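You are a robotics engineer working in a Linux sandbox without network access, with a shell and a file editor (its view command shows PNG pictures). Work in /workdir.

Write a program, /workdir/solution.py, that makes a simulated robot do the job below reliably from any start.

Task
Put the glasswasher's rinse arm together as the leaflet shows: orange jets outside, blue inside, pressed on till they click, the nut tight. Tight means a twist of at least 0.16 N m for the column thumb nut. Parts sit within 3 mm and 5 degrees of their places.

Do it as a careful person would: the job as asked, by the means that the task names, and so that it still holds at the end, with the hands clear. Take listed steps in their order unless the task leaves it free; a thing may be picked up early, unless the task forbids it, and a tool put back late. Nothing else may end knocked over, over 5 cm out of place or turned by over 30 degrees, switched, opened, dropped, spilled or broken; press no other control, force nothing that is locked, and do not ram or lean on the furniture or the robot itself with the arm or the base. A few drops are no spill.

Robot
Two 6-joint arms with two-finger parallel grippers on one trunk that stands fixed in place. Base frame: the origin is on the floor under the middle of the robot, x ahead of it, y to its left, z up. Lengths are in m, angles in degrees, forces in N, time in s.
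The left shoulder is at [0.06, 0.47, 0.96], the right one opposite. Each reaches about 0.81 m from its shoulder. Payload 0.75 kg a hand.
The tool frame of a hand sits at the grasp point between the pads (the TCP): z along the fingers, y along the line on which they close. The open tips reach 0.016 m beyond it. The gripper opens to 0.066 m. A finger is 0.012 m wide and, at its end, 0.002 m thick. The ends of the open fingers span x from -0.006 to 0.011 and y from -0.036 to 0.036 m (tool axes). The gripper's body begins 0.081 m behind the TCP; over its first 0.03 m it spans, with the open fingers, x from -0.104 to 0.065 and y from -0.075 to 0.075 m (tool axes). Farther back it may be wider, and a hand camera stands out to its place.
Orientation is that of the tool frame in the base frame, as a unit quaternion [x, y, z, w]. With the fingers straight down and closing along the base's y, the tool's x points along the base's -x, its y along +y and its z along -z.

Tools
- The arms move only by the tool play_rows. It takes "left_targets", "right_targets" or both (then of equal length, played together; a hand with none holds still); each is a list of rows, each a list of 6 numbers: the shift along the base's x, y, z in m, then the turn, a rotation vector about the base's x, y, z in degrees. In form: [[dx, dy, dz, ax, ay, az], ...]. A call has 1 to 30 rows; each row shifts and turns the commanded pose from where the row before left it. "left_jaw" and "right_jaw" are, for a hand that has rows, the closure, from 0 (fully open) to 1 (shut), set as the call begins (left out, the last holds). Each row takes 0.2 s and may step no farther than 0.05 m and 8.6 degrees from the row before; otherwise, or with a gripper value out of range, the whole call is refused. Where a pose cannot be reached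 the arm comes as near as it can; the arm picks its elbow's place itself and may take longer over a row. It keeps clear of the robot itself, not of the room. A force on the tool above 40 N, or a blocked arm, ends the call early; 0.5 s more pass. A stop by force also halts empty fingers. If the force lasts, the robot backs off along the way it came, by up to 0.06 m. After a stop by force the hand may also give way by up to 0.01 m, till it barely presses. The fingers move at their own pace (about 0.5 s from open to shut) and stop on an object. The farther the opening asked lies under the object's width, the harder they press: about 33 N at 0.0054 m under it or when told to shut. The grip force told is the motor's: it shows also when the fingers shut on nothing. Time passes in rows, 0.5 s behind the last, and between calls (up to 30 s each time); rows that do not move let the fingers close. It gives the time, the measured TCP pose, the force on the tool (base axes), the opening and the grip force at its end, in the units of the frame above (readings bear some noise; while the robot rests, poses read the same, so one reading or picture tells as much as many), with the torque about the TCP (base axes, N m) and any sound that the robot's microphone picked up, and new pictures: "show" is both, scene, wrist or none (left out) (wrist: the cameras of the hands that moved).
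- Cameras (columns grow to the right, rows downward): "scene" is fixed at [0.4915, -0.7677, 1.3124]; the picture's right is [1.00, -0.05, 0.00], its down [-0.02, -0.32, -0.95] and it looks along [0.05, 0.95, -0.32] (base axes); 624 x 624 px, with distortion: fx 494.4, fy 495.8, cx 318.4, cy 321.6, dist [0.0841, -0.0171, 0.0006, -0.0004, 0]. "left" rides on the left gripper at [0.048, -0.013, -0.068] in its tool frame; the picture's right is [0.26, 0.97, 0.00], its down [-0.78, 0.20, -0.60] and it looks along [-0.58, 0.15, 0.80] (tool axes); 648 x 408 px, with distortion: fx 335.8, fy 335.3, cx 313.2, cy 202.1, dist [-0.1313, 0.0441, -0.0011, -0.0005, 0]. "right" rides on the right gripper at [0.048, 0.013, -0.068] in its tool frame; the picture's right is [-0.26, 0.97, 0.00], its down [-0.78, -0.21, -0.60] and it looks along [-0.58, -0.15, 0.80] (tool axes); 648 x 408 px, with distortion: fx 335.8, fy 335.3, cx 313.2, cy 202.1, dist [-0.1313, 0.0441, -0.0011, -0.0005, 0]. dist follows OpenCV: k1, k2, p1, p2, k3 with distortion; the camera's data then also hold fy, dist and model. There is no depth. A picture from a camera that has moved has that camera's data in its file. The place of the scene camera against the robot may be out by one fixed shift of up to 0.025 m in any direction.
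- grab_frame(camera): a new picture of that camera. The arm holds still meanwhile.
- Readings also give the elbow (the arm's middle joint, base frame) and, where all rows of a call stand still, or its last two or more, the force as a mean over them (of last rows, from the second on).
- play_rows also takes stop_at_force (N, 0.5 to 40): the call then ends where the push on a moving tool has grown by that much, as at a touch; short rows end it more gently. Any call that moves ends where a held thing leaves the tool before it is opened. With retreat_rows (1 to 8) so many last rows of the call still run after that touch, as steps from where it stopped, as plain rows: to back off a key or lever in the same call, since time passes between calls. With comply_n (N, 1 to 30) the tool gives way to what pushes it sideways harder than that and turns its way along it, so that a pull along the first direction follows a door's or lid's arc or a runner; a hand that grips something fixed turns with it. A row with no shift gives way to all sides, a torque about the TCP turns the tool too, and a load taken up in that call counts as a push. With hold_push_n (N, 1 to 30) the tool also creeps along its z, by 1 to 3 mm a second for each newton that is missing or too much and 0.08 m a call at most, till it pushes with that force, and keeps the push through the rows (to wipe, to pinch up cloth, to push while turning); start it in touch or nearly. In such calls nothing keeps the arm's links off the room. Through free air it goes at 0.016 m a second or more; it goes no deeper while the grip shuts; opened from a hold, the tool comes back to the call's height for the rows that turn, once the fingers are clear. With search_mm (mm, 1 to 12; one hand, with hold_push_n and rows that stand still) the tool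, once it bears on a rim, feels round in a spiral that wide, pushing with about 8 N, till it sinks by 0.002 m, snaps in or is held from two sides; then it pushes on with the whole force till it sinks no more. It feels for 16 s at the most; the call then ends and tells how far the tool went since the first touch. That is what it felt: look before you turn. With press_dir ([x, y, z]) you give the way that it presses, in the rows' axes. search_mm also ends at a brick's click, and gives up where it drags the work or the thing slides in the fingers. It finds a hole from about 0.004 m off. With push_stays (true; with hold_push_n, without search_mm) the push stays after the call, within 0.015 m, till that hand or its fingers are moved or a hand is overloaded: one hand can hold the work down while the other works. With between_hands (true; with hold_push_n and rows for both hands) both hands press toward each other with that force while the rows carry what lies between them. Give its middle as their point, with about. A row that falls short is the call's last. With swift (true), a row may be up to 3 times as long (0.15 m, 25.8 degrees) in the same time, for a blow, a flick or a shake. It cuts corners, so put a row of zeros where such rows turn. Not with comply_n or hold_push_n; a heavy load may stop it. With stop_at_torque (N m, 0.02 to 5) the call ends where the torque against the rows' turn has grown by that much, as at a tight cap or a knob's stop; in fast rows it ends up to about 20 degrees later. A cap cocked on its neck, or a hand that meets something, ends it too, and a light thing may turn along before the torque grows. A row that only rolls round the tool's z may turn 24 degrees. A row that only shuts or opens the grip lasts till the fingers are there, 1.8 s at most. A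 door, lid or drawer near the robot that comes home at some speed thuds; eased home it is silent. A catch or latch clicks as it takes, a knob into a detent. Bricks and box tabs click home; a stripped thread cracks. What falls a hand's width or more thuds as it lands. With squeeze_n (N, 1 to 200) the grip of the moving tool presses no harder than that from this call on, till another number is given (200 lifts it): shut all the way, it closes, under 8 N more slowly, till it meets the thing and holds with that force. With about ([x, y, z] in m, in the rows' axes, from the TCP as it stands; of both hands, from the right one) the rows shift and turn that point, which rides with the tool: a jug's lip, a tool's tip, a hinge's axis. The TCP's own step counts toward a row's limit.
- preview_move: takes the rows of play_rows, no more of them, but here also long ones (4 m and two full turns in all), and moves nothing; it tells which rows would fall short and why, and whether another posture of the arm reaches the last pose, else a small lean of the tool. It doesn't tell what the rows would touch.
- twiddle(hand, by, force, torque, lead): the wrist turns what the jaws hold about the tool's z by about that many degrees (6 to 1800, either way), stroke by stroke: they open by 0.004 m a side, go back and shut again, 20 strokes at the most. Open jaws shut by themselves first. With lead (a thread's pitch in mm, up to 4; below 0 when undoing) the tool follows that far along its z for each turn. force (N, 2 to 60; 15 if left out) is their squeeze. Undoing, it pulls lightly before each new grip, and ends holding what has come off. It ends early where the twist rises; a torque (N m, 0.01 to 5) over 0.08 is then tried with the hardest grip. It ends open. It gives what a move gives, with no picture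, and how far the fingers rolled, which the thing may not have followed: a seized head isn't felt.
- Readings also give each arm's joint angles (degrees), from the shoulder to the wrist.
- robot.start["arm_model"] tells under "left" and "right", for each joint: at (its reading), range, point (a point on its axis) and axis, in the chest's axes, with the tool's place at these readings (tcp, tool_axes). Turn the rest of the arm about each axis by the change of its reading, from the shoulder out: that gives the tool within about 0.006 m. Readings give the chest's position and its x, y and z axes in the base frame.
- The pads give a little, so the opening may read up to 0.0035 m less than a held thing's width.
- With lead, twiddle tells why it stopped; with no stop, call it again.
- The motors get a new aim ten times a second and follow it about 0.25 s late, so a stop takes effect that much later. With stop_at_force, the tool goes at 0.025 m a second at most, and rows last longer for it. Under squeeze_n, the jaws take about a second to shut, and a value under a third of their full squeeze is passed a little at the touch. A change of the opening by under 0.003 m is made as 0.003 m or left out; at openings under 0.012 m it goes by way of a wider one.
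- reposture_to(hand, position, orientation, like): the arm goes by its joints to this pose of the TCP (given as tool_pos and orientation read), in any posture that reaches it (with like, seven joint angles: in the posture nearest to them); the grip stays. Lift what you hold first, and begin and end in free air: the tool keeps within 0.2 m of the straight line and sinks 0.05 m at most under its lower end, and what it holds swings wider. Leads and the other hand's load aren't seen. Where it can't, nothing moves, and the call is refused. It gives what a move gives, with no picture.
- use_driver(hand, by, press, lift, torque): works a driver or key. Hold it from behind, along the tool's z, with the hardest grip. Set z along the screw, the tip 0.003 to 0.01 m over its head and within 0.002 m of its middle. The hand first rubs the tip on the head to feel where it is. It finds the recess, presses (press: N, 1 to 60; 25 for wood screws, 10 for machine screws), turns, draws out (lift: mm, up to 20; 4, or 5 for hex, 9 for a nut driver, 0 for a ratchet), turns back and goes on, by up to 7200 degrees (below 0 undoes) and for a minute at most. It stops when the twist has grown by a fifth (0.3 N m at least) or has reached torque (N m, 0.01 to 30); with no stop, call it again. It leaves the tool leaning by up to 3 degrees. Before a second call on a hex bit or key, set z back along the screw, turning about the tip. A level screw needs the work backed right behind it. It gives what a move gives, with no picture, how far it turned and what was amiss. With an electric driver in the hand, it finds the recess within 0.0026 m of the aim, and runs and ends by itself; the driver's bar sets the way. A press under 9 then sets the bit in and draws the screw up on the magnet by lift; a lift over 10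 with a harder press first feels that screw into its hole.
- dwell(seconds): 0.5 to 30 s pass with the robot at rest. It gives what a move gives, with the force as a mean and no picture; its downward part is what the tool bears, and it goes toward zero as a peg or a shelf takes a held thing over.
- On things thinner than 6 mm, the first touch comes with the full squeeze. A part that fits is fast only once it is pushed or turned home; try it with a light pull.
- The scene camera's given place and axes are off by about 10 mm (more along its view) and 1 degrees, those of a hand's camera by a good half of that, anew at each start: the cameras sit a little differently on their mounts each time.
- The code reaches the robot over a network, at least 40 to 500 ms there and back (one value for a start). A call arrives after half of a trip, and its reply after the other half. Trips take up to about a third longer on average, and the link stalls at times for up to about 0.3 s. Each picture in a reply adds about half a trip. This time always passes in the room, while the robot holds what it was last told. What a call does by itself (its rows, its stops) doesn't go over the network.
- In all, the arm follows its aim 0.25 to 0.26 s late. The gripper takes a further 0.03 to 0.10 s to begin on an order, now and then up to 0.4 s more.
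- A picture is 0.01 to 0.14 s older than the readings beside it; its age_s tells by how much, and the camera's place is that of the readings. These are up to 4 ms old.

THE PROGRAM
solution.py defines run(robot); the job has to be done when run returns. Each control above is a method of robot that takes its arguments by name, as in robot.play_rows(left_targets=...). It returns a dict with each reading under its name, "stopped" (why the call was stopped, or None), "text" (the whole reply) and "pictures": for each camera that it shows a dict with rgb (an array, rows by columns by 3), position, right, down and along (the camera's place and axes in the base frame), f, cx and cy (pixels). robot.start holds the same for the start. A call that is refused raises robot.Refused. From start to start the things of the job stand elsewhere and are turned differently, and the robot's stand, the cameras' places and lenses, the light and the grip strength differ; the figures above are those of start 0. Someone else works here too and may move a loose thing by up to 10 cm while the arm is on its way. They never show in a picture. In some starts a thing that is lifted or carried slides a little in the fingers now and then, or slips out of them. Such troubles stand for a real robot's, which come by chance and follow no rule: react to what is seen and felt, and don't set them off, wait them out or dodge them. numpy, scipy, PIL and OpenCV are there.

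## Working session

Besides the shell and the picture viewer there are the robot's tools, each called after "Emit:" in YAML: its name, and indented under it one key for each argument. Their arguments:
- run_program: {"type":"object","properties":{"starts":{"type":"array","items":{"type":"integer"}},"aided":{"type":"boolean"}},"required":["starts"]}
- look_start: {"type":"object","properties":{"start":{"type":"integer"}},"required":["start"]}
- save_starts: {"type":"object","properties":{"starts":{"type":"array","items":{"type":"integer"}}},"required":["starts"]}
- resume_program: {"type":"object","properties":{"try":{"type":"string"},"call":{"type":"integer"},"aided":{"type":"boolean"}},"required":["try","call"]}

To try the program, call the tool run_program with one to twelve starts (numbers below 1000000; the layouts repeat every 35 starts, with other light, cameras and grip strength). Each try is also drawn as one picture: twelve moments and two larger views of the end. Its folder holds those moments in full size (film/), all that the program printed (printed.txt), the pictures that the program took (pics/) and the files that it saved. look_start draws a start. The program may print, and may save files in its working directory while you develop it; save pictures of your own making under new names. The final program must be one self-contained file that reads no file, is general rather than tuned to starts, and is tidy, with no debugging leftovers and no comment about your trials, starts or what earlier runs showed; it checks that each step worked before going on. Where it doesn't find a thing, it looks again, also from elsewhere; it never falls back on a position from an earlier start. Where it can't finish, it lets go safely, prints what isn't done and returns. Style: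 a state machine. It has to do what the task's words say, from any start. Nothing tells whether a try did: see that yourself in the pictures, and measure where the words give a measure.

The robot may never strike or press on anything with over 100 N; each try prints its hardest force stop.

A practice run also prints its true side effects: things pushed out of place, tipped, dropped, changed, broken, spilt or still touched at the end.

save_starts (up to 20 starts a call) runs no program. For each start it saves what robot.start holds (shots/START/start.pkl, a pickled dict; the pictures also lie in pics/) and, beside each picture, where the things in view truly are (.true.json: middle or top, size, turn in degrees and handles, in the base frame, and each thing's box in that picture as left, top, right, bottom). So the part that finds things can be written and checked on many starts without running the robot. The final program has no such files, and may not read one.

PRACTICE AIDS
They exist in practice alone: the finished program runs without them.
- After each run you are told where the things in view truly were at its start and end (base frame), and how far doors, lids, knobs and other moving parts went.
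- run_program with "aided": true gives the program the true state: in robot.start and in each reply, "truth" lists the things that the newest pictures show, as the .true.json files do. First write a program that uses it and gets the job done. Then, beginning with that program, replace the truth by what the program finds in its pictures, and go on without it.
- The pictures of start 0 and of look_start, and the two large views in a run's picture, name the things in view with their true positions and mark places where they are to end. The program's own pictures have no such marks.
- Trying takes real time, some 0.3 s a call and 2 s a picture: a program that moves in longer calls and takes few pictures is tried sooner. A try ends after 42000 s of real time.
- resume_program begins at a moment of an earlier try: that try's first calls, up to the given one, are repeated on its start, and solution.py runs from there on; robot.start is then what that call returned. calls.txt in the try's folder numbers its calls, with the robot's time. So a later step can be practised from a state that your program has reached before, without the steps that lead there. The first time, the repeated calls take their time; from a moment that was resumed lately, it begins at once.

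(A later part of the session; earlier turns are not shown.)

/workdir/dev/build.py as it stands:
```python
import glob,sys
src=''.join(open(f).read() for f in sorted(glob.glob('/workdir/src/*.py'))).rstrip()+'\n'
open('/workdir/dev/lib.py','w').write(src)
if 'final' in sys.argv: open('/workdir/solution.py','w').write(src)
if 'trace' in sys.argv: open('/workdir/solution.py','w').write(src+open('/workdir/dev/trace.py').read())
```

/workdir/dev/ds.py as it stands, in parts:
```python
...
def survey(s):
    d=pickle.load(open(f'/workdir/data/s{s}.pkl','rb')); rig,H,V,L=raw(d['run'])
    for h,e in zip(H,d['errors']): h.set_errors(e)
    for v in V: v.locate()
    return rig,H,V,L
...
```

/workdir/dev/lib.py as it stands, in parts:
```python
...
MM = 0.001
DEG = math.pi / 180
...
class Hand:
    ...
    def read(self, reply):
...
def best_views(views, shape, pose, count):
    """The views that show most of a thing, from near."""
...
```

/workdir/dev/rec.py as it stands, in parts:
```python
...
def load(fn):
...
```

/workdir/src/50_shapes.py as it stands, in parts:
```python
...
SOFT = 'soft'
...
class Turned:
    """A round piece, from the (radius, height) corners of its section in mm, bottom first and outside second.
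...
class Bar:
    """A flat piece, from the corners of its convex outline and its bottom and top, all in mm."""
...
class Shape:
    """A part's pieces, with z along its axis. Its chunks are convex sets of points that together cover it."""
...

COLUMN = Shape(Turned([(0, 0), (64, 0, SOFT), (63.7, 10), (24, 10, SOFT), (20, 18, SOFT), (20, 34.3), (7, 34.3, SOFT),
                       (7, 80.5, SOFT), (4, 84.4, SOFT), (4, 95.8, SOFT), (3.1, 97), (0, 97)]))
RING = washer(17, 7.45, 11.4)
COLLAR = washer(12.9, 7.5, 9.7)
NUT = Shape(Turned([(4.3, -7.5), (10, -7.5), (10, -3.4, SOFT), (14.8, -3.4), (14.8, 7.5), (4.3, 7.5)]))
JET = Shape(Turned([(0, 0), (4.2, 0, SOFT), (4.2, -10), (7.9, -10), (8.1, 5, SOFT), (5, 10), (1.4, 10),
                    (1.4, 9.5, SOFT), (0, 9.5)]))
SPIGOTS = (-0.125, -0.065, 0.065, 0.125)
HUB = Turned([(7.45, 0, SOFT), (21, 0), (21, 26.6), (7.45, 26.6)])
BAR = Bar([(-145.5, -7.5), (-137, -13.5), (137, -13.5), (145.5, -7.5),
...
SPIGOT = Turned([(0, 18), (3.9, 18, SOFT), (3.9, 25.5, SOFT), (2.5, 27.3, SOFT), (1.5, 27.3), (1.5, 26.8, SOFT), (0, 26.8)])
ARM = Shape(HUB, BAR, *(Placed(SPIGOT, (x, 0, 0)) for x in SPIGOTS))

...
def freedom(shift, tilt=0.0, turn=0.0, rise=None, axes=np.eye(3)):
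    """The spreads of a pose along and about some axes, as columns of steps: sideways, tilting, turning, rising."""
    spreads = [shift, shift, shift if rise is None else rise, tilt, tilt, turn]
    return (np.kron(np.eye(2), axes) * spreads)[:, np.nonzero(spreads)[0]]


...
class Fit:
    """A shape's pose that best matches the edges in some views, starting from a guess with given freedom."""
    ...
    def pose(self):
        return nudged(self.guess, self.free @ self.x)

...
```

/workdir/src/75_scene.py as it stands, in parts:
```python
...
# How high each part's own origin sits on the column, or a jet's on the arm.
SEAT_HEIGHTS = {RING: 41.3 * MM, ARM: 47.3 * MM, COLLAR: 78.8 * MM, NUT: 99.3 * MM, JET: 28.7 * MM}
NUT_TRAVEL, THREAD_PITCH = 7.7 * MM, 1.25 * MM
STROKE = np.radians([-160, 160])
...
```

View /workdir/dev/m.png

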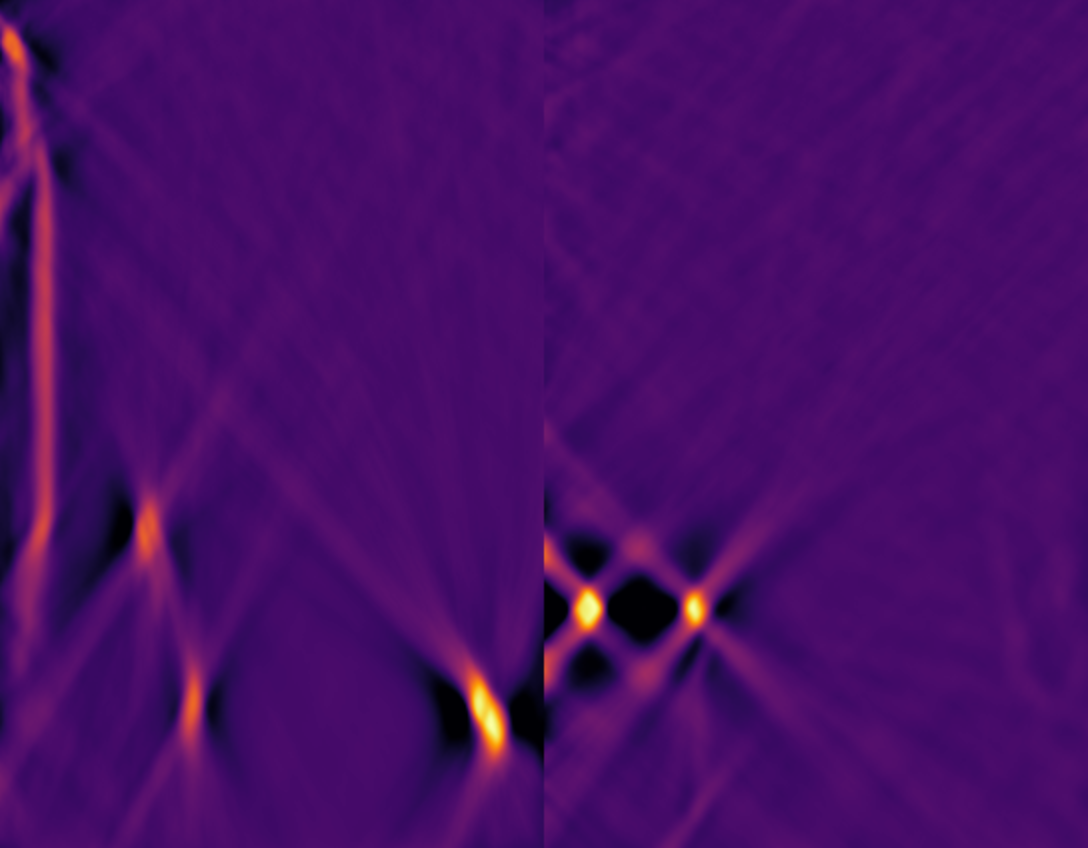

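```bash
cd /workdir && python - <<'E'
def sub(path, old, new):
    s=open(path).read()
    assert s.count(old)==1, (path, s.count(old), old[:60])
    open(path,'w').write(s.replace(old,new))
def between(path, a, b, new):
    s=open(path).read(); i=s.index(a); j=s.index(b,i) if b else len(s)
    open(path,'w').write(s[:i]+new+s[j:])
p='src/50_shapes.py'
between(p,"COLUMN = Shape(","RING = ",'''COLUMN = Shape(Turned([(0, 0), (63.8, 0, SOFT), (63.6, 11, SOFT), (61.9, 14), (26, 14), (20, 21, SOFT), (20, 35),
                       (7.3, 36, SOFT), (7.3, 81, SOFT), (4, 85.5, SOFT), (4, 95, SOFT), (3.1, 96), (0, 96)]))
''')
between(p,"HUB = Turned(","ARM = Shape(",'''HUB = Turned([(8, 0, SOFT), (20.6, 0), (20.6, 26), (8, 26)])
BAR = Bar([(-145.5, -7.5), (-137, -13.5), (137, -13.5), (145.5, -7.5),
           (145.5, 7.5), (137, 13.5), (-137, 13.5), (-145.5, 7.5)], 0.8, 17.4)
SPIGOT = Turned([(0, 17.4), (3.9, 17.4, SOFT), (3.9, 25.2, SOFT), (2.5, 27, SOFT), (1.5, 27), (1.5, 26.5, SOFT), (0, 26.5)])
''')
between('src/75_scene.py',"SEAT_HEIGHTS = ","NUT_TRAVEL,","SEAT_HEIGHTS = {RING: 42 * MM, ARM: 47.8 * MM, COLLAR: 79 * MM, NUT: 99.3 * MM, JET: 28.2 * MM}\n")
E
python dev/build.py trace; cd dev; cat > tcol.py <<'E'
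from ds import *
for st in [2,4,6,7,9,10,13,14,16,20,22,23,24,25,28,30,31,32,33]:
    try: rig,H,V,L=survey(st)
    except Exception: continue
    b,found=pickle.load(open(f'/workdir/data/found{st}.pk','rb')); o=[]
    for k,sh in ((0,COLUMN),(1,ARM)):
        T=found[k][2]; vs=best_views(V,sh,T,4); others=[((ARM,COLUMN)[k],found[1-k][2])]
        f=Fit(sh,T,freedom(3*MM,0,2*DEG,3*MM),vs,others,(5,4,3,3)); g=Fit(sh,T,freedom(3*MM,0,2*DEG,3*MM),vs[:1],others,(5,4,3,3))
        o.append(f'z{f.pose[2,3]*1000:.1f} s{f.score:.2f} | single z{g.pose[2,3]*1000:.1f} s{g.score:.2f}')
    print(st,*o,sep='   ')
E
python tcol.py
```

```text
2   z912.6 s0.78 | single z912.6 s0.81   z912.1 s0.77 | single z911.9 s0.80
4   z912.5 s0.75 | single z912.6 s0.78   z912.5 s0.72 | single z912.0 s0.76
6   z911.4 s0.72 | single z911.4 s0.80   z911.6 s0.79 | single z911.9 s0.81
7   z912.1 s0.71 | single z912.3 s0.83   z911.4 s0.77 | single z912.1 s0.75
9   z911.9 s0.76 | single z911.5 s0.79   z912.1 s0.76 | single z911.6 s0.76
10   z910.3 s0.77 | single z909.9 s0.79   z911.9 s0.73 | single z910.9 s0.78
13   z911.8 s0.75 | single z910.3 s0.80   z911.8 s0.79 | single z912.1 s0.81
14   z911.6 s0.66 | single z911.7 s0.72   z911.6 s0.76 | single z911.3 s0.81
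16   z912.1 s0.74 | single z912.6 s0.73   z911.7 s0.74 | single z911.4 s0.73
20   z912.1 s0.63 | single z910.9 s0.74   z911.6 s0.81 | single z911.4 s0.80
22   z911.9 s0.74 | single z911.7 s0.74   z910.9 s0.78 | single z910.4 s0.77
23   z911.9 s0.78 | single z911.6 s0.82   z911.4 s0.79 | single z911.8 s0.76
24   z912.1 s0.74 | single z912.2 s0.78   z911.9 s0.76 | single z912.5 s0.76
25   z912.0 s0.73 | single z911.8 s0.69   z912.3 s0.78 | single z912.0 s0.77
28   z911.9 s0.73 | single z911.5 s0.79   z912.2 s0.75 | single z911.8 s0.79
30   z910.3 s0.64 | single z911.3 s0.81   z911.9 s0.75 | single z910.9 s0.80
31   z911.1 s0.71 | single z912.4 s0.76   z911.5 s0.81 | single z911.7 s0.83
32   z910.3 s0.68 | single z907.8 s0.74   z911.5 s0.76 | single z911.8 s0.77
33   z912.0 s0.78 | single z911.9 s0.80   z912.2 s0.77 | single z911.9 s0.80
```

```bash
cd /workdir && rm -f STOP && free -m
```

```text
               total        used        free      shared  buff/cache   available
Mem:            3984         321        3449          13         442        3663
Swap:              0           0           0
```

Emit:
run_program:
  starts: [8,1,6,20,32,19,21,26,35,3]
  aided: true

```text
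start 8: the program ran to its end; ended at 871 s after 434 calls; force stops 0; side effects: none; picture: runs/021_start8/film.png
truly, at the start (base frame, m): rinse column middle [0.363, 0.046, 0.96], turned -35.0 degrees; bearing ring middle [0.35, -0.086, 0.918], turned 49.0 degrees; rinse arm middle [0.608, -0.118, 0.924], turned -130.0 degrees; thrust collar middle [0.585, 0.041, 0.917], turned 88.0 degrees; rinse jet middle [0.456, -0.11, 0.92], turned -122.0 degrees; rinse jet middle [0.445, 0.225, 0.92], turned 158.0 degrees; rinse jet middle [0.359, -0.27, 0.908], turned 71.0 degrees; rinse jet middle [0.445, 0.282, 0.92], turned 128.0 degrees; column thumb nut middle [0.405, -0.222, 0.919], turned 93.0 degrees; teal t-shirt middle [0.398, 0.484, 0.932], its own corners (two of the hem, then the upper outer ends) [[0.319, 0.479, 0.901], [0.391, 0.489, 0.901], [0.448, 0.386, 0.901], [0.343, 0.561, 0.901]], the middle of its top edge [0.482, 0.462, 0.905], 20% lying open; bench brush middle [0.55, 0.42, 0.907], turned -82.0 degrees; folded teal t-shirt middle [0.386, 0.766, 0.952], turned -90.0 degrees; rinse parts board middle [0.47, 0.04, 0.909], turned -90.0 degrees; folded teal t-shirt middle [0.392, 0.76, 0.931], turned -89.0 degrees; cupping bowl middle [0.58, 0.61, 0.931], turned -90.0 degrees; folded teal t-shirt middle [0.395, 0.764, 0.91], turned -91.0 degrees
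truly, at the end (base frame, m): rinse column middle [0.397, 0.077, 0.96], turned -32.0 degrees; rinse arm middle [0.396, 0.077, 0.973], turned -33.0 degrees; rinse jet middle [0.291, 0.145, 0.988], turned 12.0 degrees; rinse jet middle [0.341, 0.112, 0.988], turned -153.0 degrees; rinse jet middle [0.451, 0.042, 0.988], turned -116.0 degrees; rinse jet middle [0.501, 0.009, 0.988], turned 104.0 degrees; column thumb nut middle [0.397, 0.077, 1.004], turned -143.0 degrees; teal t-shirt middle [0.398, 0.484, 0.932], its own corners (two of the hem, then the upper outer ends) [[0.319, 0.479, 0.901], [0.391, 0.489, 0.901], [0.448, 0.386, 0.901], [0.343, 0.561, 0.901]], the middle of its top edge [0.482, 0.462, 0.905], 20% lying open; bench brush middle [0.55, 0.42, 0.907], turned -82.0 degrees; folded teal t-shirt middle [0.386, 0.766, 0.952], turned -90.0 degrees; folded teal t-shirt middle [0.392, 0.76, 0.931], turned -89.0 degrees; cupping bowl middle [0.58, 0.61, 0.931], turned -90.0 degrees; folded teal t-shirt middle [0.395, 0.764, 0.91], turned -91.0 degrees; cupping bowl middle [0.58, 0.715, 0.931], turned -90.0 degrees
truly, parts that move: grinder crank turns from 0 (shut) to 360 (open) degrees: -0 at the start, -0 to -0 on the way, -0 at the end; print key slides from 0 (shut) to 3 (open) mm: -0 at the start, -0 to -0 on the way, -0 at the end
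Setback: the left hand's move ended early (stopped in row 2 (left hand): the arm was blocked; the commanded pose is now the measured one).
Setback: the rinse arm does not line up with its seat.
Setback: the rinse arm caught on the stud.
The rinse arm is put together.

start 1: the program ran to its end; ended at 636 s after 408 calls; force stops 0; side effects: none; picture: runs/021_start1/film.png
truly, at the start (base frame, m): rinse column middle [0.349, 0.091, 0.96], turned -131.0 degrees; bearing ring middle [0.603, 0.208, 0.915], turned -1.0 degrees; rinse arm middle [0.548, 0.09, 0.925], turned -90.0 degrees; thrust collar middle [0.4, -0.035, 0.917], turned -90.0 degrees; rinse jet middle [0.534, -0.15, 0.92], turned 108.0 degrees; rinse jet middle [0.472, 0.225, 0.92], turned 120.0 degrees; rinse jet middle [0.402, -0.102, 0.92], turned 151.0 degrees; rinse jet middle [0.491, 0.084, 0.92], turned -111.0 degrees; column thumb nut middle [0.451, -0.058, 0.919], turned -96.0 degrees; teal t-shirt middle [0.398, 0.534, 0.932], its own corners (two of the hem, then the upper outer ends) [[0.319, 0.53, 0.901], [0.391, 0.539, 0.901], [0.447, 0.436, 0.901], [0.343, 0.611, 0.901]], the middle of its top edge [0.482, 0.512, 0.905], 20% lying open; folded teal t-shirt middle [0.385, 0.816, 0.952], turned -90.0 degrees; folded teal t-shirt middle [0.392, 0.81, 0.931], turned -89.0 degrees; folded teal t-shirt middle [0.395, 0.815, 0.91], turned -91.0 degrees; rinse parts board middle [0.47, 0.09, 0.909], turned -90.0 degrees; cupping bowl middle [0.58, 0.66, 0.931], turned -90.0 degrees; cupping bowl middle [0.58, 0.765, 0.931], turned -90.0 degrees
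truly, at the end (base frame, m): rinse column middle [0.39, 0.066, 0.96], turned -132.0 degrees; bearing ring middle [0.391, 0.066, 0.954], turned 10.0 degrees; rinse arm middle [0.391, 0.066, 0.973], turned -11.0 degrees; thrust collar middle [0.402, -0.036, 0.917], turned -90.0 degrees; rinse jet middle [0.268, 0.09, 0.989], turned -31.0 degrees; rinse jet middle [0.327, 0.079, 0.988], turned -159.0 degrees; teal t-shirt middle [0.398, 0.534, 0.932], its own corners (two of the hem, then the upper outer ends) [[0.319, 0.53, 0.901], [0.391, 0.539, 0.901], [0.447, 0.436, 0.901], [0.343, 0.611, 0.901]], the middle of its top edge [0.482, 0.512, 0.905], 20% lying open; bench brush middle [0.55, 0.47, 0.907], turned -82.0 degrees; cupping bowl middle [0.58, 0.66, 0.931], turned -90.0 degrees; folded teal t-shirt middle [0.385, 0.816, 0.952], turned -90.0 degrees; folded teal t-shirt middle [0.392, 0.81, 0.931], turned -89.0 degrees; folded teal t-shirt middle [0.395, 0.815, 0.91], turned -91.0 degrees
truly, parts that move: grinder crank turns from 0 (shut) to 360 (open) degrees: -0 at the start, -0 to -0 on the way, -0 at the end; print key slides from 0 (shut) to 3 (open) mm: -0 at the start, -0 to -0 on the way, -0 at the end; label printer cover turns from 0 (shut) to 95 (open) degrees: -0 at the start, -0 to -0 on the way, -0 at the end
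Setback: the left hand's move ended early (stopped in row 2 (left hand): the held thing left the tool; the commanded pose is now the measured one).
Setback: the orange jet has not clicked.
Setback: the orange jet has not clicked.
Setback: the orange jet has not clicked.
Setback: the orange jet has not clicked.
Setback: the orange jet has not clicked.
Setback: the orange jet has not clicked.
Setback: the orange jet has not clicked.
Setback: the orange jet has not clicked.
Not done: orange jet, red collar, thumb nut.

start 6: the program ran to its end; ended at 499 s after 334 calls; force stops 0; side effects: none; picture: runs/021_start6/film.png
truly, at the start (base frame, m): rinse column middle [0.349, 0.135, 0.96], turned -114.0 degrees; bearing ring middle [0.361, 0.015, 0.918], turned 97.0 degrees; rinse arm middle [0.592, 0.133, 0.925], turned 93.0 degrees; thrust collar middle [0.536, -0.132, 0.917], turned 26.0 degrees; rinse jet middle [0.494, -0.083, 0.92], turned -144.0 degrees; rinse jet middle [0.464, 0.305, 0.92], turned 109.0 degrees; rinse jet middle [0.478, -0.001, 0.92], turned 149.0 degrees; rinse jet middle [0.436, 0.344, 0.92], turned 96.0 degrees; column thumb nut middle [0.399, -0.165, 0.91], turned -59.0 degrees; rinse parts board middle [0.47, 0.14, 0.909], turned -90.0 degrees
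truly, at the end (base frame, m): rinse column middle [0.395, 0.122, 0.96], turned -119.0 degrees; rinse arm middle [0.395, 0.123, 0.973], turned 49.0 degrees; thrust collar middle [0.54, -0.133, 0.917], turned 26.0 degrees; rinse jet middle [0.313, 0.028, 0.989], turned -160.0 degrees; rinse jet middle [0.438, 0.172, 0.988], turned 155.0 degrees; rinse jet middle [0.353, 0.074, 0.988], turned -157.0 degrees; rinse jet middle [0.477, 0.217, 0.988], turned 94.0 degrees; column thumb nut middle [0.4, -0.166, 0.907], turned -70.0 degrees; teal t-shirt middle [0.398, 0.584, 0.932], its own corners (two of the hem, then the upper outer ends) [[0.319, 0.579, 0.901], [0.391, 0.589, 0.901], [0.448, 0.486, 0.901], [0.343, 0.661, 0.901]], the middle of its top edge [0.482, 0.562, 0.905], 20% lying open; bench brush middle [0.55, 0.52, 0.907], turned -82.0 degrees; cupping bowl middle [0.58, 0.71, 0.931], turned -90.0 degrees
truly, parts that move: grinder crank turns from 0 (shut) to 360 (open) degrees: -0 at the start, -0 to -0 on the way, -0 at the end; print key slides from 0 (shut) to 3 (open) mm: -0 at the start, -0 to -0 on the way, -0 at the end; label printer cover turns from 0 (shut) to 95 (open) degrees: -0 at the start, -0 to -0 on the way, -0 at the end
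Setback: the orange jet has not clicked.
Setback: the orange jet has not clicked.
Setback: the orange jet has not clicked.
Setback: the orange jet has not clicked.
Setback: the orange jet has not clicked.
Setback: the orange jet has not clicked.
Setback: the orange jet has not clicked.
Setback: the orange jet has not clicked.
Not done: orange jet, red collar, thumb nut.

start 20: the program ran to its end; ended at 486 s after 297 calls; force stops 0; side effects: none; picture: runs/021_start20/film.png
truly, at the start (base frame, m): rinse column middle [0.422, 0.038, 0.96], turned -90.0 degrees; bearing ring middle [0.523, 0.261, 0.918], turned -158.0 degrees; rinse arm middle [0.585, 0.189, 0.925], turned -92.0 degrees; thrust collar middle [0.411, -0.068, 0.917], turned -41.0 degrees; rinse jet middle [0.476, -0.112, 0.92], turned 174.0 degrees; rinse jet middle [0.407, -0.143, 0.92], turned -67.0 degrees; column thumb nut middle [0.373, -0.23, 0.919], turned 85.0 degrees; folded teal t-shirt middle [0.386, 0.766, 0.952], turned -90.0 degrees; folded teal t-shirt middle [0.392, 0.76, 0.931], turned -89.0 degrees; teal t-shirt middle [0.398, 0.484, 0.932], its own corners (two of the hem, then the upper outer ends) [[0.319, 0.479, 0.901], [0.391, 0.489, 0.901], [0.448, 0.386, 0.901], [0.343, 0.561, 0.901]], the middle of its top edge [0.482, 0.462, 0.905], 20% lying open; folded teal t-shirt middle [0.395, 0.764, 0.91], turned -91.0 degrees; rinse parts board middle [0.462, 0.037, 0.909], turned -90.0 degrees; cupping bowl middle [0.58, 0.61, 0.931], turned -90.0 degrees; cupping bowl middle [0.58, 0.715, 0.931], turned -90.0 degrees; bench brush middle [0.55, 0.42, 0.907], turned -82.0 degrees
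truly, at the end (base frame, m): rinse column middle [0.396, 0.07, 0.96], turned -94.0 degrees; rinse arm middle [0.396, 0.069, 0.973], turned -157.0 degrees; thrust collar middle [0.41, -0.066, 0.917], turned -41.0 degrees; rinse jet middle [0.511, 0.118, 0.989], turned 102.0 degrees; rinse jet middle [0.456, 0.094, 0.988], turned 158.0 degrees; rinse jet middle [0.336, 0.044, 0.988], turned -135.0 degrees; column thumb nut middle [0.371, -0.228, 0.919], turned 85.0 degrees; teal t-shirt middle [0.398, 0.484, 0.932], its own corners (two of the hem, then the upper outer ends) [[0.319, 0.479, 0.901], [0.391, 0.489, 0.901], [0.448, 0.386, 0.901], [0.343, 0.561, 0.901]], the middle of its top edge [0.482, 0.462, 0.905], 20% lying open; bench brush middle [0.55, 0.42, 0.907], turned -82.0 degrees; folded teal t-shirt middle [0.386, 0.766, 0.952], turned -90.0 degrees; folded teal t-shirt middle [0.392, 0.76, 0.931], turned -89.0 degrees; cupping bowl middle [0.58, 0.61, 0.931], turned -90.0 degrees; folded teal t-shirt middle [0.395, 0.764, 0.91], turned -91.0 degrees; cupping bowl middle [0.58, 0.715, 0.931], turned -90.0 degrees
truly, parts that move: grinder crank turns from 0 (shut) to 360 (open) degrees: -0 at the start, -0 to -0 on the way, -0 at the end; print key slides from 0 (shut) to 3 (open) mm: -0 at the start, -0 to -0 on the way, -0 at the end; label printer cover turns from 0 (shut) to 95 (open) degrees: -0 at the start, -0 to -0 on the way, -0 at the end
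Setback: a pose is out of reach of the left hand.
Setback: a pose is out of reach of the left hand.
Setback: a pose is out of reach of the left hand.
Setback: a pose is out of reach of the left hand.
Setback: a pose is out of reach of the left hand.
Setback: a pose is out of reach of the left hand.
Setback: a pose is out of reach of the left hand.
Setback: the orange jet has not clicked.
Not done: orange jet, red collar, thumb nut.

start 32: the program ran to its end; ended at 830 s after 375 calls; force stops 0; side effects: rinse jet4 on the floor; picture: runs/021_start32/film.png
truly, at the start (base frame, m): rinse column middle [0.325, 0.13, 0.958], turned -152.0 degrees; bearing ring middle [0.334, 0.336, 0.914], turned -102.0 degrees; rinse arm middle [0.532, 0.241, 0.925], turned -93.0 degrees; thrust collar middle [0.458, 0.144, 0.917], turned 124.0 degrees; rinse jet middle [0.357, -0.141, 0.92], turned 138.0 degrees; rinse jet middle [0.468, 0.262, 0.92], turned 165.0 degrees; rinse jet middle [0.434, -0.137, 0.92], turned 91.0 degrees; rinse jet middle [0.449, 0.384, 0.92], turned 156.0 degrees; column thumb nut middle [0.41, -0.046, 0.919], turned 99.0 degrees; rinse parts board middle [0.47, 0.14, 0.909], turned -90.0 degrees
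truly, at the end (base frame, m): rinse column middle [0.372, 0.096, 0.96], turned -153.0 degrees; rinse arm middle [0.372, 0.096, 0.973], turned 19.0 degrees; thrust collar middle [0.462, 0.14, 0.917], turned 124.0 degrees; rinse jet middle [0.257, 0.059, 0.992], turned -72.0 degrees; rinse jet middle [0.31, 0.075, 0.988], turned 96.0 degrees; column thumb nut middle [0.415, -0.05, 0.919], turned 99.0 degrees; teal t-shirt middle [0.398, 0.584, 0.932], its own corners (two of the hem, then the upper outer ends) [[0.319, 0.579, 0.901], [0.391, 0.589, 0.901], [0.448, 0.486, 0.901], [0.343, 0.661, 0.901]], the middle of its top edge [0.482, 0.562, 0.905], 20% lying open; bench brush middle [0.55, 0.52, 0.907], turned -82.0 degrees; cupping bowl middle [0.58, 0.71, 0.931], turned -90.0 degrees
truly, parts that move: grinder crank turns from 0 (shut) to 360 (open) degrees: -0 at the start, -0 to -0 on the way, -0 at the end; print key slides from 0 (shut) to 3 (open) mm: -0 at the start, -0 to -0 on the way, -0 at the end; label printer cover turns from 0 (shut) to 95 (open) degrees: -0 at the start, -0 to -0 on the way, -0 at the end
Setback: the rinse arm is not where it was.
Setback: the orange jet has not clicked.
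Setback: the orange jet has not clicked.
Setback: the orange jet has not clicked.
Setback: the orange jet has not clicked.
Setback: the orange jet has not clicked.
Setback: the orange jet is not seen on its seat.
Setback: the orange jet has not clicked.
Setback: the orange jet is nowhere to be seen.
Not done: orange jet, orange jet, red collar, thumb nut.

start 19: the program ran to its end; ended at 215 s after 82 calls; force stops 0; side effects: none; picture: runs/021_start19/film.png
truly, at the start (base frame, m): rinse column middle [0.408, 0.143, 0.96], turned 123.0 degrees; bearing ring middle [0.473, 0.365, 0.918], turned -63.0 degrees; rinse arm middle [0.579, 0.138, 0.925], turned -100.0 degrees; thrust collar middle [0.4, 0.015, 0.917], turned -90.0 degrees; rinse jet middle [0.515, -0.181, 0.91], turned -100.0 degrees; rinse jet middle [0.409, 0.315, 0.92], turned -175.0 degrees; rinse jet middle [0.483, 0.0, 0.92], turned -168.0 degrees; rinse jet middle [0.43, 0.4, 0.92], turned -16.0 degrees; column thumb nut middle [0.349, -0.067, 0.919], turned 110.0 degrees; rinse parts board middle [0.47, 0.14, 0.909], turned -90.0 degrees
truly, at the end (base frame, m): rinse column middle [0.408, 0.143, 0.96], turned 123.0 degrees; bearing ring middle [0.409, 0.143, 0.954], turned -81.0 degrees; rinse arm middle [0.579, 0.138, 0.925], turned -100.0 degrees; thrust collar middle [0.4, 0.015, 0.917], turned -90.0 degrees; rinse jet middle [0.515, -0.181, 0.91], turned -100.0 degrees; rinse jet middle [0.408, 0.313, 0.92], turned -125.0 degrees; rinse jet middle [0.482, -0.002, 0.92], turned -107.0 degrees; rinse jet middle [0.43, 0.398, 0.92], turned -89.0 degrees; column thumb nut middle [0.349, -0.067, 0.919], turned 110.0 degrees; teal t-shirt middle [0.398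, 0.584, 0.932], its own corners (two of the hem, then the upper outer ends) [[0.319, 0.579, 0.901], [0.391, 0.589, 0.901], [0.448, 0.486, 0.901], [0.343, 0.661, 0.901]], the middle of its top edge [0.482, 0.562, 0.905], 20% lying open; bench brush middle [0.55, 0.52, 0.907], turned -82.0 degrees; cupping bowl middle [0.58, 0.71, 0.931], turned -90.0 degrees
truly, parts that move: grinder crank turns from 0 (shut) to 360 (open) degrees: -0 at the start, -0 to -0 on the way, -0 at the end; print key slides from 0 (shut) to 3 (open) mm: -0 at the start, -0 to -0 on the way, -0 at the end
Setback: the fingers missed the white ring.
Setback: no hand can take the rinse arm where it lies.
Setback: no hand can take the rinse arm where it lies.
Setback: no hand can take the rinse arm where it lies.
Setback: no hand can take the rinse arm where it lies.
Setback: no hand can take the rinse arm where it lies.
Setback: no hand can take the rinse arm where it lies.
Setback: no hand can take the rinse arm where it lies.
Setback: no hand can take the rinse arm where it lies.
Not done: rinse arm, blue jet, blue jet, orange jet, orange jet, red collar, thumb nut.

start 21: the program ran to its end; ended at 786 s after 406 calls; force stops 0; side effects: none; picture: runs/021_start21/film.png
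truly, at the start (base frame, m): rinse column middle [0.345, 0.198, 0.96], turned 83.0 degrees; bearing ring middle [0.485, 0.068, 0.918], turned -162.0 degrees; rinse arm middle [0.548, 0.19, 0.925], turned -90.0 degrees; thrust collar middle [0.496, 0.169, 0.917], turned 31.0 degrees; rinse jet middle [0.453, -0.15, 0.908], turned 20.0 degrees; rinse jet middle [0.436, 0.349, 0.92], turned -178.0 degrees; rinse jet middle [0.393, -0.138, 0.908], turned 90.0 degrees; rinse jet middle [0.325, 0.456, 0.91], turned 149.0 degrees; column thumb nut middle [0.411, -0.004, 0.919], turned -37.0 degrees; rinse parts board middle [0.47, 0.19, 0.909], turned -90.0 degrees
truly, at the end (base frame, m): rinse column middle [0.39, 0.209, 0.96], turned 93.0 degrees; bearing ring middle [0.391, 0.209, 0.954], turned -114.0 degrees; rinse arm middle [0.391, 0.209, 0.973], turned 34.0 degrees; thrust collar middle [0.499, 0.17, 0.917], turned 32.0 degrees; rinse jet middle [0.287, 0.139, 0.989], turned -142.0 degrees; rinse jet middle [0.337, 0.173, 0.988], turned -128.0 degrees; rinse jet middle [0.444, 0.246, 0.988], turned 46.0 degrees; rinse jet middle [0.494, 0.28, 0.988], turned 62.0 degrees; column thumb nut middle [0.414, -0.003, 0.919], turned -37.0 degrees; teal t-shirt middle [0.398, 0.634, 0.932], its own corners (two of the hem, then the upper outer ends) [[0.319, 0.629, 0.901], [0.391, 0.639, 0.901], [0.448, 0.536, 0.901], [0.343, 0.711, 0.901]], the middle of its top edge [0.482, 0.612, 0.905], 20% lying open; bench brush middle [0.55, 0.57, 0.907], turned -82.0 degrees; rinse parts board middle [0.473, 0.191, 0.909], turned -90.0 degrees; sample pouch middle [0.62, -0.63, 0.906]; cup of grounds middle [0.67, 0.38, 0.933], turned -90.0 degrees
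truly, parts that move: print key slides from 0 (shut) to 3 (open) mm: -0 at the start, -0 to -0 on the way, -0 at the end; grinder crank turns from 0 (shut) to 360 (open) degrees: -0 at the start, -0 to -0 on the way, -0 at the end
Setback: the rinse arm does not line up with its seat.
Setback: the rinse arm does not line up with its seat.
Setback: the orange jet has not clicked.
Setback: the orange jet has not clicked.
Setback: the orange jet has not clicked.
Setback: the orange jet has not clicked.
Setback: the orange jet has not clicked.
Setback: the orange jet has not clicked.
Setback: the orange jet has not clicked.
Setback: the orange jet has not clicked.
Not done: orange jet, red collar, thumb nut.

start 26: the program ran to its end; ended at 734 s after 402 calls; force stops 0; side effects: none; picture: runs/021_start26/film.png
truly, at the start (base frame, m): rinse column middle [0.462, 0.186, 0.96], turned -120.0 degrees; bearing ring middle [0.565, 0.391, 0.918], turned -163.0 degrees; rinse arm middle [0.592, 0.187, 0.925], turned -90.0 degrees; thrust collar middle [0.602, 0.001, 0.917], turned 100.0 degrees; rinse jet middle [0.468, -0.14, 0.908], turned 76.0 degrees; rinse jet middle [0.474, 0.365, 0.92], turned 139.0 degrees; rinse jet middle [0.473, -0.079, 0.92], turned 162.0 degrees; column thumb nut middle [0.571, -0.118, 0.914], turned 178.0 degrees; rinse parts board middle [0.514, 0.186, 0.909], turned -90.0 degrees
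truly, at the end (base frame, m): rinse column middle [0.461, 0.187, 0.96], turned -119.0 degrees; rinse arm middle [0.461, 0.187, 0.973], turned -139.0 degrees; thrust collar middle [0.46, 0.187, 0.991], turned -72.0 degrees; rinse jet middle [0.366, 0.105, 0.988], turned -125.0 degrees; rinse jet middle [0.412, 0.144, 0.988], turned -156.0 degrees; rinse jet middle [0.51, 0.23, 0.988], turned 44.0 degrees; rinse jet middle [0.555, 0.269, 0.988], turned 162.0 degrees; column thumb nut middle [0.461, 0.187, 1.004], turned 56.0 degrees; teal t-shirt middle [0.448, 0.634, 0.932], its own corners (two of the hem, then the upper outer ends) [[0.369, 0.629, 0.901], [0.441, 0.639, 0.901], [0.498, 0.536, 0.901], [0.393, 0.711, 0.901]], the middle of its top edge [0.532, 0.612, 0.905], 20% lying open; bench brush middle [0.6, 0.57, 0.907], turned -82.0 degrees; rinse parts board middle [0.514, 0.186, 0.909], turned -90.0 degrees
truly, parts that move: print key slides from 0 (shut) to 3 (open) mm: -0 at the start, -0 to -0 on the way, -0 at the end; grinder crank turns from 0 (shut) to 360 (open) degrees: -0 at the start, -0 to -0 on the way, -0 at the end; label printer cover turns from 0 (shut) to 95 (open) degrees: -0 at the start, -0 to -0 on the way, -0 at the end
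Setback: the white ring is not where it was.
Setback: a pose is out of reach of the left hand.
The rinse arm is put together.

start 35: the program ran to its end; ended at 765 s after 421 calls; force stops 0; side effects: none; picture: runs/021_start35/film.png
truly, at the start (base frame, m): rinse column middle [0.453, 0.128, 0.96], turned -112.0 degrees; bearing ring middle [0.511, 0.366, 0.918], turned 12.0 degrees; rinse arm middle [0.611, 0.361, 0.927], turned -87.0 degrees; thrust collar middle [0.386, -0.012, 0.913], turned -166.0 degrees; rinse jet middle [0.516, -0.19, 0.908], turned 16.0 degrees; rinse jet middle [0.461, 0.279, 0.92], turned 124.0 degrees; rinse jet middle [0.455, -0.12, 0.92], turned -22.0 degrees; rinse jet middle [0.404, 0.337, 0.92], turned 66.0 degrees; column thumb nut middle [0.471, -0.076, 0.919], turned 46.0 degrees; teal t-shirt middle [0.448, 0.584, 0.932], its own corners (two of the hem, then the upper outer ends) [[0.369, 0.579, 0.901], [0.441, 0.589, 0.901], [0.498, 0.486, 0.901], [0.393, 0.661, 0.901]], the middle of its top edge [0.532, 0.562, 0.905], 20% lying open; folded teal t-shirt middle [0.436, 0.866, 0.952], turned -90.0 degrees; folded teal t-shirt middle [0.442, 0.86, 0.931], turned -89.0 degrees; folded teal t-shirt middle [0.445, 0.864, 0.91], turned -91.0 degrees; rinse parts board middle [0.52, 0.14, 0.909], turned -90.0 degrees; cupping bowl middle [0.63, 0.71, 0.931], turned -90.0 degrees
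truly, at the end (base frame, m): rinse column middle [0.451, 0.129, 0.96], turned -113.0 degrees; rinse arm middle [0.45, 0.129, 0.973], turned -23.0 degrees; rinse jet middle [0.565, 0.081, 0.988], turned 84.0 degrees; rinse jet middle [0.39, 0.154, 0.988], turned -157.0 degrees; rinse jet middle [0.51, 0.104, 0.988], turned 115.0 degrees; rinse jet middle [0.335, 0.177, 0.988], turned 173.0 degrees; column thumb nut middle [0.451, 0.129, 1.004], turned -168.0 degrees; teal t-shirt middle [0.448, 0.584, 0.932], its own corners (two of the hem, then the upper outer ends) [[0.369, 0.579, 0.901], [0.441, 0.589, 0.901], [0.498, 0.486, 0.901], [0.393, 0.661, 0.901]], the middle of its top edge [0.532, 0.562, 0.905], 20% lying open; bench brush middle [0.6, 0.52, 0.907], turned -82.0 degrees
truly, parts that move: print key slides from 0 (shut) to 3 (open) mm: -0 at the start, -0 to -0 on the way, -0 at the end; grinder crank turns from 0 (shut) to 360 (open) degrees: -0 at the start, -0 to -0 on the way, -0 at the end
Setback: the white ring is not where it was.
The rinse arm is put together.

start 3: the program ran to its end; ended at 625 s after 384 calls; force stops 0; side effects: none; picture: runs/021_start3/film.png
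truly, at the start (base frame, m): rinse column middle [0.43, 0.14, 0.96], turned -90.0 degrees; bearing ring middle [0.427, 0.394, 0.918], turned 165.0 degrees; rinse arm middle [0.556, 0.161, 0.925], turned -84.0 degrees; thrust collar middle [0.344, -0.026, 0.917], turned 143.0 degrees; rinse jet middle [0.379, -0.131, 0.92], turned -96.0 degrees; rinse jet middle [0.501, -0.174, 0.908], turned -166.0 degrees; column thumb nut middle [0.449, -0.207, 0.907], turned 30.0 degrees; rinse parts board middle [0.47, 0.14, 0.909], turned -90.0 degrees
truly, at the end (base frame, m): rinse column middle [0.429, 0.14, 0.96], turned -92.0 degrees; rinse arm middle [0.428, 0.139, 0.973], turned -100.0 degrees; rinse jet middle [0.439, 0.204, 0.988], turned -25.0 degrees; rinse jet middle [0.418, 0.075, 0.988], turned -88.0 degrees; rinse jet middle [0.449, 0.263, 0.988], turned -175.0 degrees; column thumb nut middle [0.429, 0.14, 1.004], turned 33.0 degrees; teal t-shirt middle [0.398, 0.584, 0.932], its own corners (two of the hem, then the upper outer ends) [[0.319, 0.579, 0.901], [0.391, 0.589, 0.901], [0.448, 0.486, 0.901], [0.343, 0.661, 0.901]], the middle of its top edge [0.482, 0.562, 0.905], 20% lying open; bench brush middle [0.55, 0.52, 0.907], turned -82.0 degrees; cupping bowl middle [0.58, 0.71, 0.931], turned -90.0 degrees
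truly, parts that move: grinder crank turns from 0 (shut) to 360 (open) degrees: -0 at the start, -0 to -0 on the way, -0 at the end; print key slides from 0 (shut) to 3 (open) mm: -0 at the start, -0 to -0 on the way, -0 at the end
Setback: the fingers missed the thumb nut.
The rinse arm is put together.
```

```bash
cd /workdir && for s in 1 6 20 21 32; do echo "=== $s"; grep -E "^== (set_jet|press_home)| press |spigot|lowered|PLACE.*seat -?0" runs/021_start$s/log.txt | awk '/^== set_jet orange/{f=1} f' | cut -c1-150 | head -34; done
```

```text
=== 1
== set_jet orange jet t=327 cpu=45
     spigot 0.125 - - [-0.3 0.4] [0.2 0.1] [269.1 107.5 987.9] d[0.0 0.1 -0.2]
     lowered [0.5 1.4 -3.8] of [5.8 1.8 -2.2 -6.2 -10.2]
  188 345s r press     r3 [267.4 99.5 982.2] F[-0 1 12] w14.5   
  189 346s r press     r3 [262.9 99.1 975.2] F[1 3 16] w14.5   
  190 347s r press     r2 [272.5 100.0 989.2] F[6 8 5] w14.5   
== press_home orange jet t=351 cpu=46
     lowered [-1.1 -2.7 -7.2] of [0.0 -4.0 -8.0 -12.0 -16.0 -20.0]
  202 367s l press     r3 [271.4 108.2 1002.3] F[0 -3 16] w0.0   
  203 368s l press     r3 [268.6 106.1 998.2] F[-2 -1 16] w0.0   
  204 370s l press     r3 [266.1 106.2 995.4] F[-3 -2 18] w0.0   
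  205 371s l press     r3 [264.2 104.8 992.3] F[-6 -2 19] w0.0   
  206 372s l press     r2 [272.7 107.2 1005.3] F[-2 2 6] w0.0   
     lowered [-0.6 0.1 1.1] of [3.0 -1.5]
     PLACE left cost 3.9 hold p-52 at [512 39 988] yaw 89 pitch -52 open 32 q[-30 37 61 -52 61 -99] seat -0.125
== set_jet orange jet t=420 cpu=50
     spigot -0.125 [-0.2 0.6] [-0.4 0.1] - - [512.4 43.2 988.5] d[0.0 0.1 -0.3]
     lowered [-0.1 -0.7 -5.3] of [5.8 1.8 -2.2 -6.2 -10.2]
  251 438s l press     r3 [514.2 53.9 982.9] F[-8 4 13] w14.9   
  252 440s l press     r3 [515.7 56.1 981.1] F[9 -4 21] w14.9   
  253 441s l press     r3 [518.0 58.6 978.7] F[1 -1 21] w14.9   
  254 442s l press     r3 [520.2 61.9 976.4] F[11 -5 25] w15.0   
  255 443s l press     r3 [523.8 68.0 971.6] F[8 -4 26] w15.1   
  256 444s l press     r3 [514.6 56.0 984.9] F[-7 4 2] w15.0   
== press_home orange jet t=448 cpu=51
     lowered [1.4 -0.1 -3.6] of [0.0 -4.0 -8.0 -12.0 -16.0 -20.0]
  266 458s l press     r3 [511.7 60.0 1004.0] F[7 -4 13] w0.0   
  267 459s l press     r3 [510.7 62.1 1004.2] F[-9 6 10] w0.0   
  268 460s l press     r3 [511.3 63.0 1003.1] F[-3 3 17] w0.0   
  269 462s l press     r3 [511.8 64.5 1002.6] F[-8 8 18] w0.0   
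  270 463s l press     r3 [512.9 66.8 1001.8] F[-5 8 21] w0.0   
  271 464s l press     r3 [513.5 68.5 1000.8] F[10 -4 30] w0.0   
  272 465s l press     r3 [506.9 74.5 964.2] F[-2 3 5] w0.0  snap 
  273 466s l press     r3 [509.8 58.6 996.3] F[7 -5 -3] w0.0   
=== 6
== set_jet orange jet t=268 cpu=44
     spigot 0.125 - - [0.1 -0.3] [0.0 0.1] [492.8 204.4 988.5] d[0.1 0.2 0.2]
     lowered [1.8 -0.6 -1.9] of [5.8 1.8 -2.2 -6.2 -10.2]
  154 283s l press     r3 [498.2 216.5 985.8] F[-5 -0 15] w14.8  snap 
  155 284s l press     r2 [498.0 213.7 988.2] F[-1 -0 6] w14.8   
     PLACE left cost 2.6 hold p-44 at [314 30 989] yaw -151 pitch -44 open 32 q[-76 37 58 43 102 76] seat -0.125
== set_jet orange jet t=306 cpu=46
     spigot -0.125 [-0.2 0.3] - - - [311.9 29.1 987.9] d[-0.1 -0.0 -0.1]
     lowered [0.9 -1.0 -3.3] of [5.8 1.8 -2.2 -6.2 -10.2]
  179 322s l press     r3 [302.4 22.5 986.1] F[2 -11 17] w14.8   
  180 323s l press     r3 [298.6 21.0 981.8] F[-0 -3 17] w14.8   
  181 324s l press     r3 [295.3 20.0 977.7] F[0 -10 20] w14.8   
  182 325s l press     r2 [304.6 22.9 988.7] F[-2 3 5] w14.8   
== press_home orange jet t=329 cpu=47
     lowered [0.6 -2.7 -4.3] of [0.0 -4.0 -8.0 -12.0 -16.0 -20.0]
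  197 343s l press     r3 [307.4 23.2 1006.5] F[4 -7 19] w0.0   
  198 344s l press     r3 [302.4 20.8 1000.2] F[-2 -0 14] w0.0   
  199 345s l press     r3 [300.3 19.6 996.8] F[-1 -5 18] w0.0   
  200 346s l press     r2 [309.3 24.9 1009.3] F[-5 11 -0] w0.0   
== press_home orange jet t=353 cpu=47
     lowered [0.6 -1.8 -3.7] of [0.0 -4.0 -8.0 -12.0 -16.0 -20.0]
  213 361s l press     r3 [308.7 22.1 1007.5] F[3 -6 18] w0.0   
  214 362s l press     r3 [305.3 19.9 1002.3] F[-2 3 14] w0.0   
  215 363s l press     r3 [302.7 18.3 999.1] F[-2 -4 17] w0.0   
  216 364s l press     r2 [309.8 21.9 1008.5] F[-2 3 3] w0.0   
== press_home orange jet t=370 cpu=48
     lowered [-0.9 -2.5 -4.6] of [0.0 -4.0 -8.0 -12.0 -16.0 -20.0]
  234 384s l press     r3 [309.9 20.2 1006.7] F[2 -5 17] w0.0   
  235 385s l press     r3 [305.4 19.1 1002.4] F[1 -9 20] w0.0   
  236 386s l press     r3 [300.8 16.9 996.0] F[-4 1 14] w0.0   
  237 387s l press     r2 [310.4 21.1 1008.4] F[-2 4 4] w0.0   
== press_home orange jet t=393 cpu=48
     lowered [-0.4 -1.9 -3.9] of [0.0 -4.0 -8.0 -12.0 -16.0 -20.0]
  252 403s l press     r3 [311.2 18.2 1005.4] F[-4 9 10] w0.0   
=== 20
== set_jet orange jet t=298 cpu=47
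     spigot -0.125 [-0.4 0.5] - - - [279.2 17.2 986.8] d[-0.2 0.0 -0.1]
     lowered [0.2 0.6 -6.7] of [5.8 1.8 -2.2 -6.2 -10.2]
  180 315s l press     r3 [265.9 13.2 978.0] F[1 -7 17] w14.6   
  181 316s l press     r3 [261.8 11.9 972.4] F[-2 2 16] w14.6   
  182 318s l press     r3 [258.8 11.3 968.0] F[-2 -9 19] w14.6   
  183 318s l press     r2 [268.9 14.0 982.1] F[-0 2 4] w14.6   
== press_home orange jet t=322 cpu=48
     lowered [-2.4 -3.5 -9.1] of [0.0 -4.0 -8.0 -12.0 -16.0 -20.0]
  199 338s l press     r3 [268.5 12.6 999.9] F[0 -2 15] w0.0   
  200 339s l press     r3 [266.3 12.4 996.4] F[2 -7 18] w0.0   
  201 340s l press     r3 [262.4 11.0 990.3] F[-3 -0 14] w0.0   
  202 341s l press     r2 [272.9 14.4 1003.0] F[3 -7 10] w0.0  snap 
     lowered [0.0 -0.6 -0.9] of [3.0 -1.5]
     PLACE left cost 3.3 hold p-53 at [506 126 988] yaw 86 pitch -53 open 32 q[-22 30 74 -52 68 -89] seat 0.125
== set_jet orange jet t=436 cpu=57
     spigot 0.125 - [-0.8 0.4] [0.3 -0.4] [0.1 -0.5] [509.5 118.8 987.6] d[0.0 -0.0 0.3]
     lowered [0.8 -0.5 -1.7] of [5.8 1.8 -2.2 -6.2 -10.2]
  269 450s l press     r3 [510.9 130.0 984.7] F[-7 2 11] w14.6   
  270 451s l press     r3 [511.8 131.5 982.0] F[-1 0 16] w14.6   
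  271 452s l press     r3 [513.6 134.5 978.4] F[4 0 20] w14.6   
  272 454s l press     r3 [515.9 139.5 973.2] F[2 2 19] w14.6   
  273 455s l press     r3 [511.3 128.8 987.0] F[-12 5 -0] w14.6   
== press_home orange jet t=459 cpu=58
     lowered [1.9 -0.8 -2.7] of [0.0 -4.0 -8.0 -12.0 -16.0 -20.0]
  287 472s l press     r3 [509.6 129.7 1004.2] F[-10 5 9] w0.0   
  288 474s l press     r3 [509.9 130.1 1003.2] F[-1 2 15] w0.0   
  289 475s l press     r3 [511.2 131.9 1001.0] F[7 -3 20] w0.0   
  290 476s l press     r3 [514.5 137.5 995.5] F[2 3 17] w0.0   
  291 477s l press     r2 [510.4 127.8 1006.3] F[-0 1 -0] w0.0   
=== 21
== set_jet orange jet t=455 cpu=64
     spigot -0.125 [0.5 0.5] - - - [274.0 149.7 988.1] d[0.0 -0.3 -0.1]
     lowered [0.3 0.2 -4.9] of [5.8 1.8 -2.2 -6.2 -10.2]
  206 474s r press     r3 [263.2 141.1 980.2] F[0 2 13] w14.5   
  207 476s r press     r3 [257.1 141.2 972.9] F[-2 1 14] w14.7   
  208 477s r press     r2 [268.4 138.8 987.0] F[-1 -4 1] w14.5   
== press_home orange jet t=482 cpu=65
     lowered [1.6 -1.3 -6.7] of [0.0 -4.0 -8.0 -12.0 -16.0 -20.0]
  221 503s l press     r3 [279.0 148.6 1004.3] F[1 -2 15] w0.0   
  222 505s l press     r3 [276.5 148.4 1001.2] F[-2 -2 16] w0.0   
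  223 506s l press     r3 [275.0 147.8 998.5] F[-3 -3 17] w0.0   
  224 507s l press     r3 [273.5 147.7 996.6] F[-5 -4 20] w0.0   
  225 509s l press     r2 [280.8 149.5 1007.4] F[-1 1 8] w0.0   
     lowered [-0.2 1.3 0.2] of [3.0 -1.5]
     PLACE left cost 4.6 hold p-45 at [495 272 988] yaw 74 pitch -45 open 32 q[-6 26 77 -47 85 -76] seat 0.125
== set_jet orange jet t=572 cpu=70
     spigot 0.125 - - - [-0.3 1.2] [494.0 272.6 987.8] d[0.1 0.3 -0.2]
     lowered [-0.3 -0.2 -4.8] of [5.8 1.8 -2.2 -6.2 -10.2]
  265 588s l press     r3 [496.5 283.4 985.9] F[3 -1 16] w14.5   
  266 590s l press     r3 [495.8 284.9 984.6] F[-4 1 18] w14.7  snap 
  267 591s l press     r2 [496.0 283.8 986.6] F[-5 2 5] w14.7   
== press_home orange jet t=599 cpu=72
     lowered [0.7 -1.1 -6.2] of [0.0 -4.0 -8.0 -12.0 -16.0 -20.0]
  279 612s l press     r3 [277.8 147.3 1004.8] F[1 -4 17] w0.0   
  280 613s l press     r3 [275.1 146.5 1000.7] F[-6 2 12] w0.0   
  281 614s l press     r3 [274.9 146.5 1000.0] F[-3 -4 18] w0.0   
  282 616s l press     r3 [273.0 146.0 997.4] F[-5 -3 18] w0.0   
  283 617s l press     r2 [280.6 147.2 1008.2] F[-2 2 5] w0.0   
== press_home orange jet t=625 cpu=73
     lowered [1.3 -3.0 -6.8] of [0.0 -4.0 -8.0 -12.0 -16.0 -20.0]
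  298 638s l press     r3 [281.2 142.5 1004.0] F[-2 -1 16] w0.0   
  299 639s l press     r3 [278.5 142.4 1000.5] F[-5 2 14] w0.0   
  300 641s l press     r3 [276.8 142.5 998.5] F[-2 -4 20] w0.0   
  301 642s l press     r3 [274.2 143.1 996.0] F[-5 -5 21] w0.0   
=== 32
== set_jet orange jet t=365 cpu=61
     spigot -0.125 [-0.1 0.1] [-0.1 0.2] - - [254.0 126.0 987.2] d[-0.0 -0.0 -0.1]
     lowered [-1.2 -0.9 -5.7] of [5.8 1.8 -2.2 -6.2 -10.2]
  166 386s l press     r3 [240.3 118.6 975.9] F[1 -2 8] w14.6   
  167 388s l press     r3 [238.8 119.1 972.4] F[-1 -1 8] w14.6   
  168 389s l press     r3 [236.8 117.9 968.7] F[-3 1 8] w14.6   
  169 390s l press     r2 [240.5 117.9 976.3] F[-1 -2 -1] w14.6   
== press_home orange jet t=395 cpu=62
     lowered [-3.7 -1.9 -10.8] of [0.0 -4.0 -8.0 -12.0 -16.0 -20.0]
  182 412s l press     r3 [243.4 121.0 996.1] F[-1 -2 8] w0.0   
  183 414s l press     r3 [242.1 120.9 993.0] F[-2 -0 10] w0.0   
  184 415s l press     r3 [239.7 121.2 988.3] F[-6 3 6] w0.0   
  185 416s l press     r2 [244.7 119.0 996.5] F[-1 -1 0] w0.0   
== press_home orange jet t=426 cpu=63
     lowered [-2.0 -0.8 -7.8] of [0.0 -4.0 -8.0 -12.0 -16.0 -20.0]
  199 438s l press     r3 [244.6 117.3 999.8] F[-2 -1 8] w0.0   
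  200 440s l press     r3 [242.8 117.9 996.0] F[-2 -1 7] w0.0   
  201 441s l press     r3 [240.9 117.5 992.4] F[-4 -1 9] w0.0   
  202 442s l press     r2 [244.2 116.9 999.7] F[-1 -2 -1] w0.0   
== press_home orange jet t=452 cpu=64
     lowered [-1.9 -2.0 -7.7] of [0.0 -4.0 -8.0 -12.0 -16.0 -20.0]
  220 469s l press     r3 [243.7 114.1 999.3] F[-1 0 7] w0.0   
  221 471s l press     r3 [241.2 114.0 995.0] F[-3 0 9] w0.0   
  222 472s l press     r3 [240.6 114.3 993.5] F[-5 -2 12] w0.0   
  223 474s l press     r3 [254.2 121.1 985.1] F[0 -0 3] w0.0   
  224 475s l press     r2 [248.8 116.5 994.4] F[2 -5 -4] w0.0   
== press_home orange jet t=484 cpu=66
     lowered [-0.0 -2.9 -7.5] of [0.0 -4.0 -8.0 -12.0 -16.0 -20.0]
  242 502s l press     r3 [259.6 33.5 1004.2] F[1 -1 10] w0.0   
  243 504s l press     r3 [257.2 33.0 999.5] F[-2 -1 10] w0.0   
  244 505s l press     r3 [253.6 33.6 995.0] F[-2 -3 10] w0.0   
  245 507s l press     r2 [261.4 34.3 1007.1] F[-1 0 -1] w0.0   
== press_home orange jet t=516 cpu=67
     lowered [-6.7 -3.5 -18.6] of [0.0 -4.0 -8.0 -12.0 -16.0 -20.0]
```

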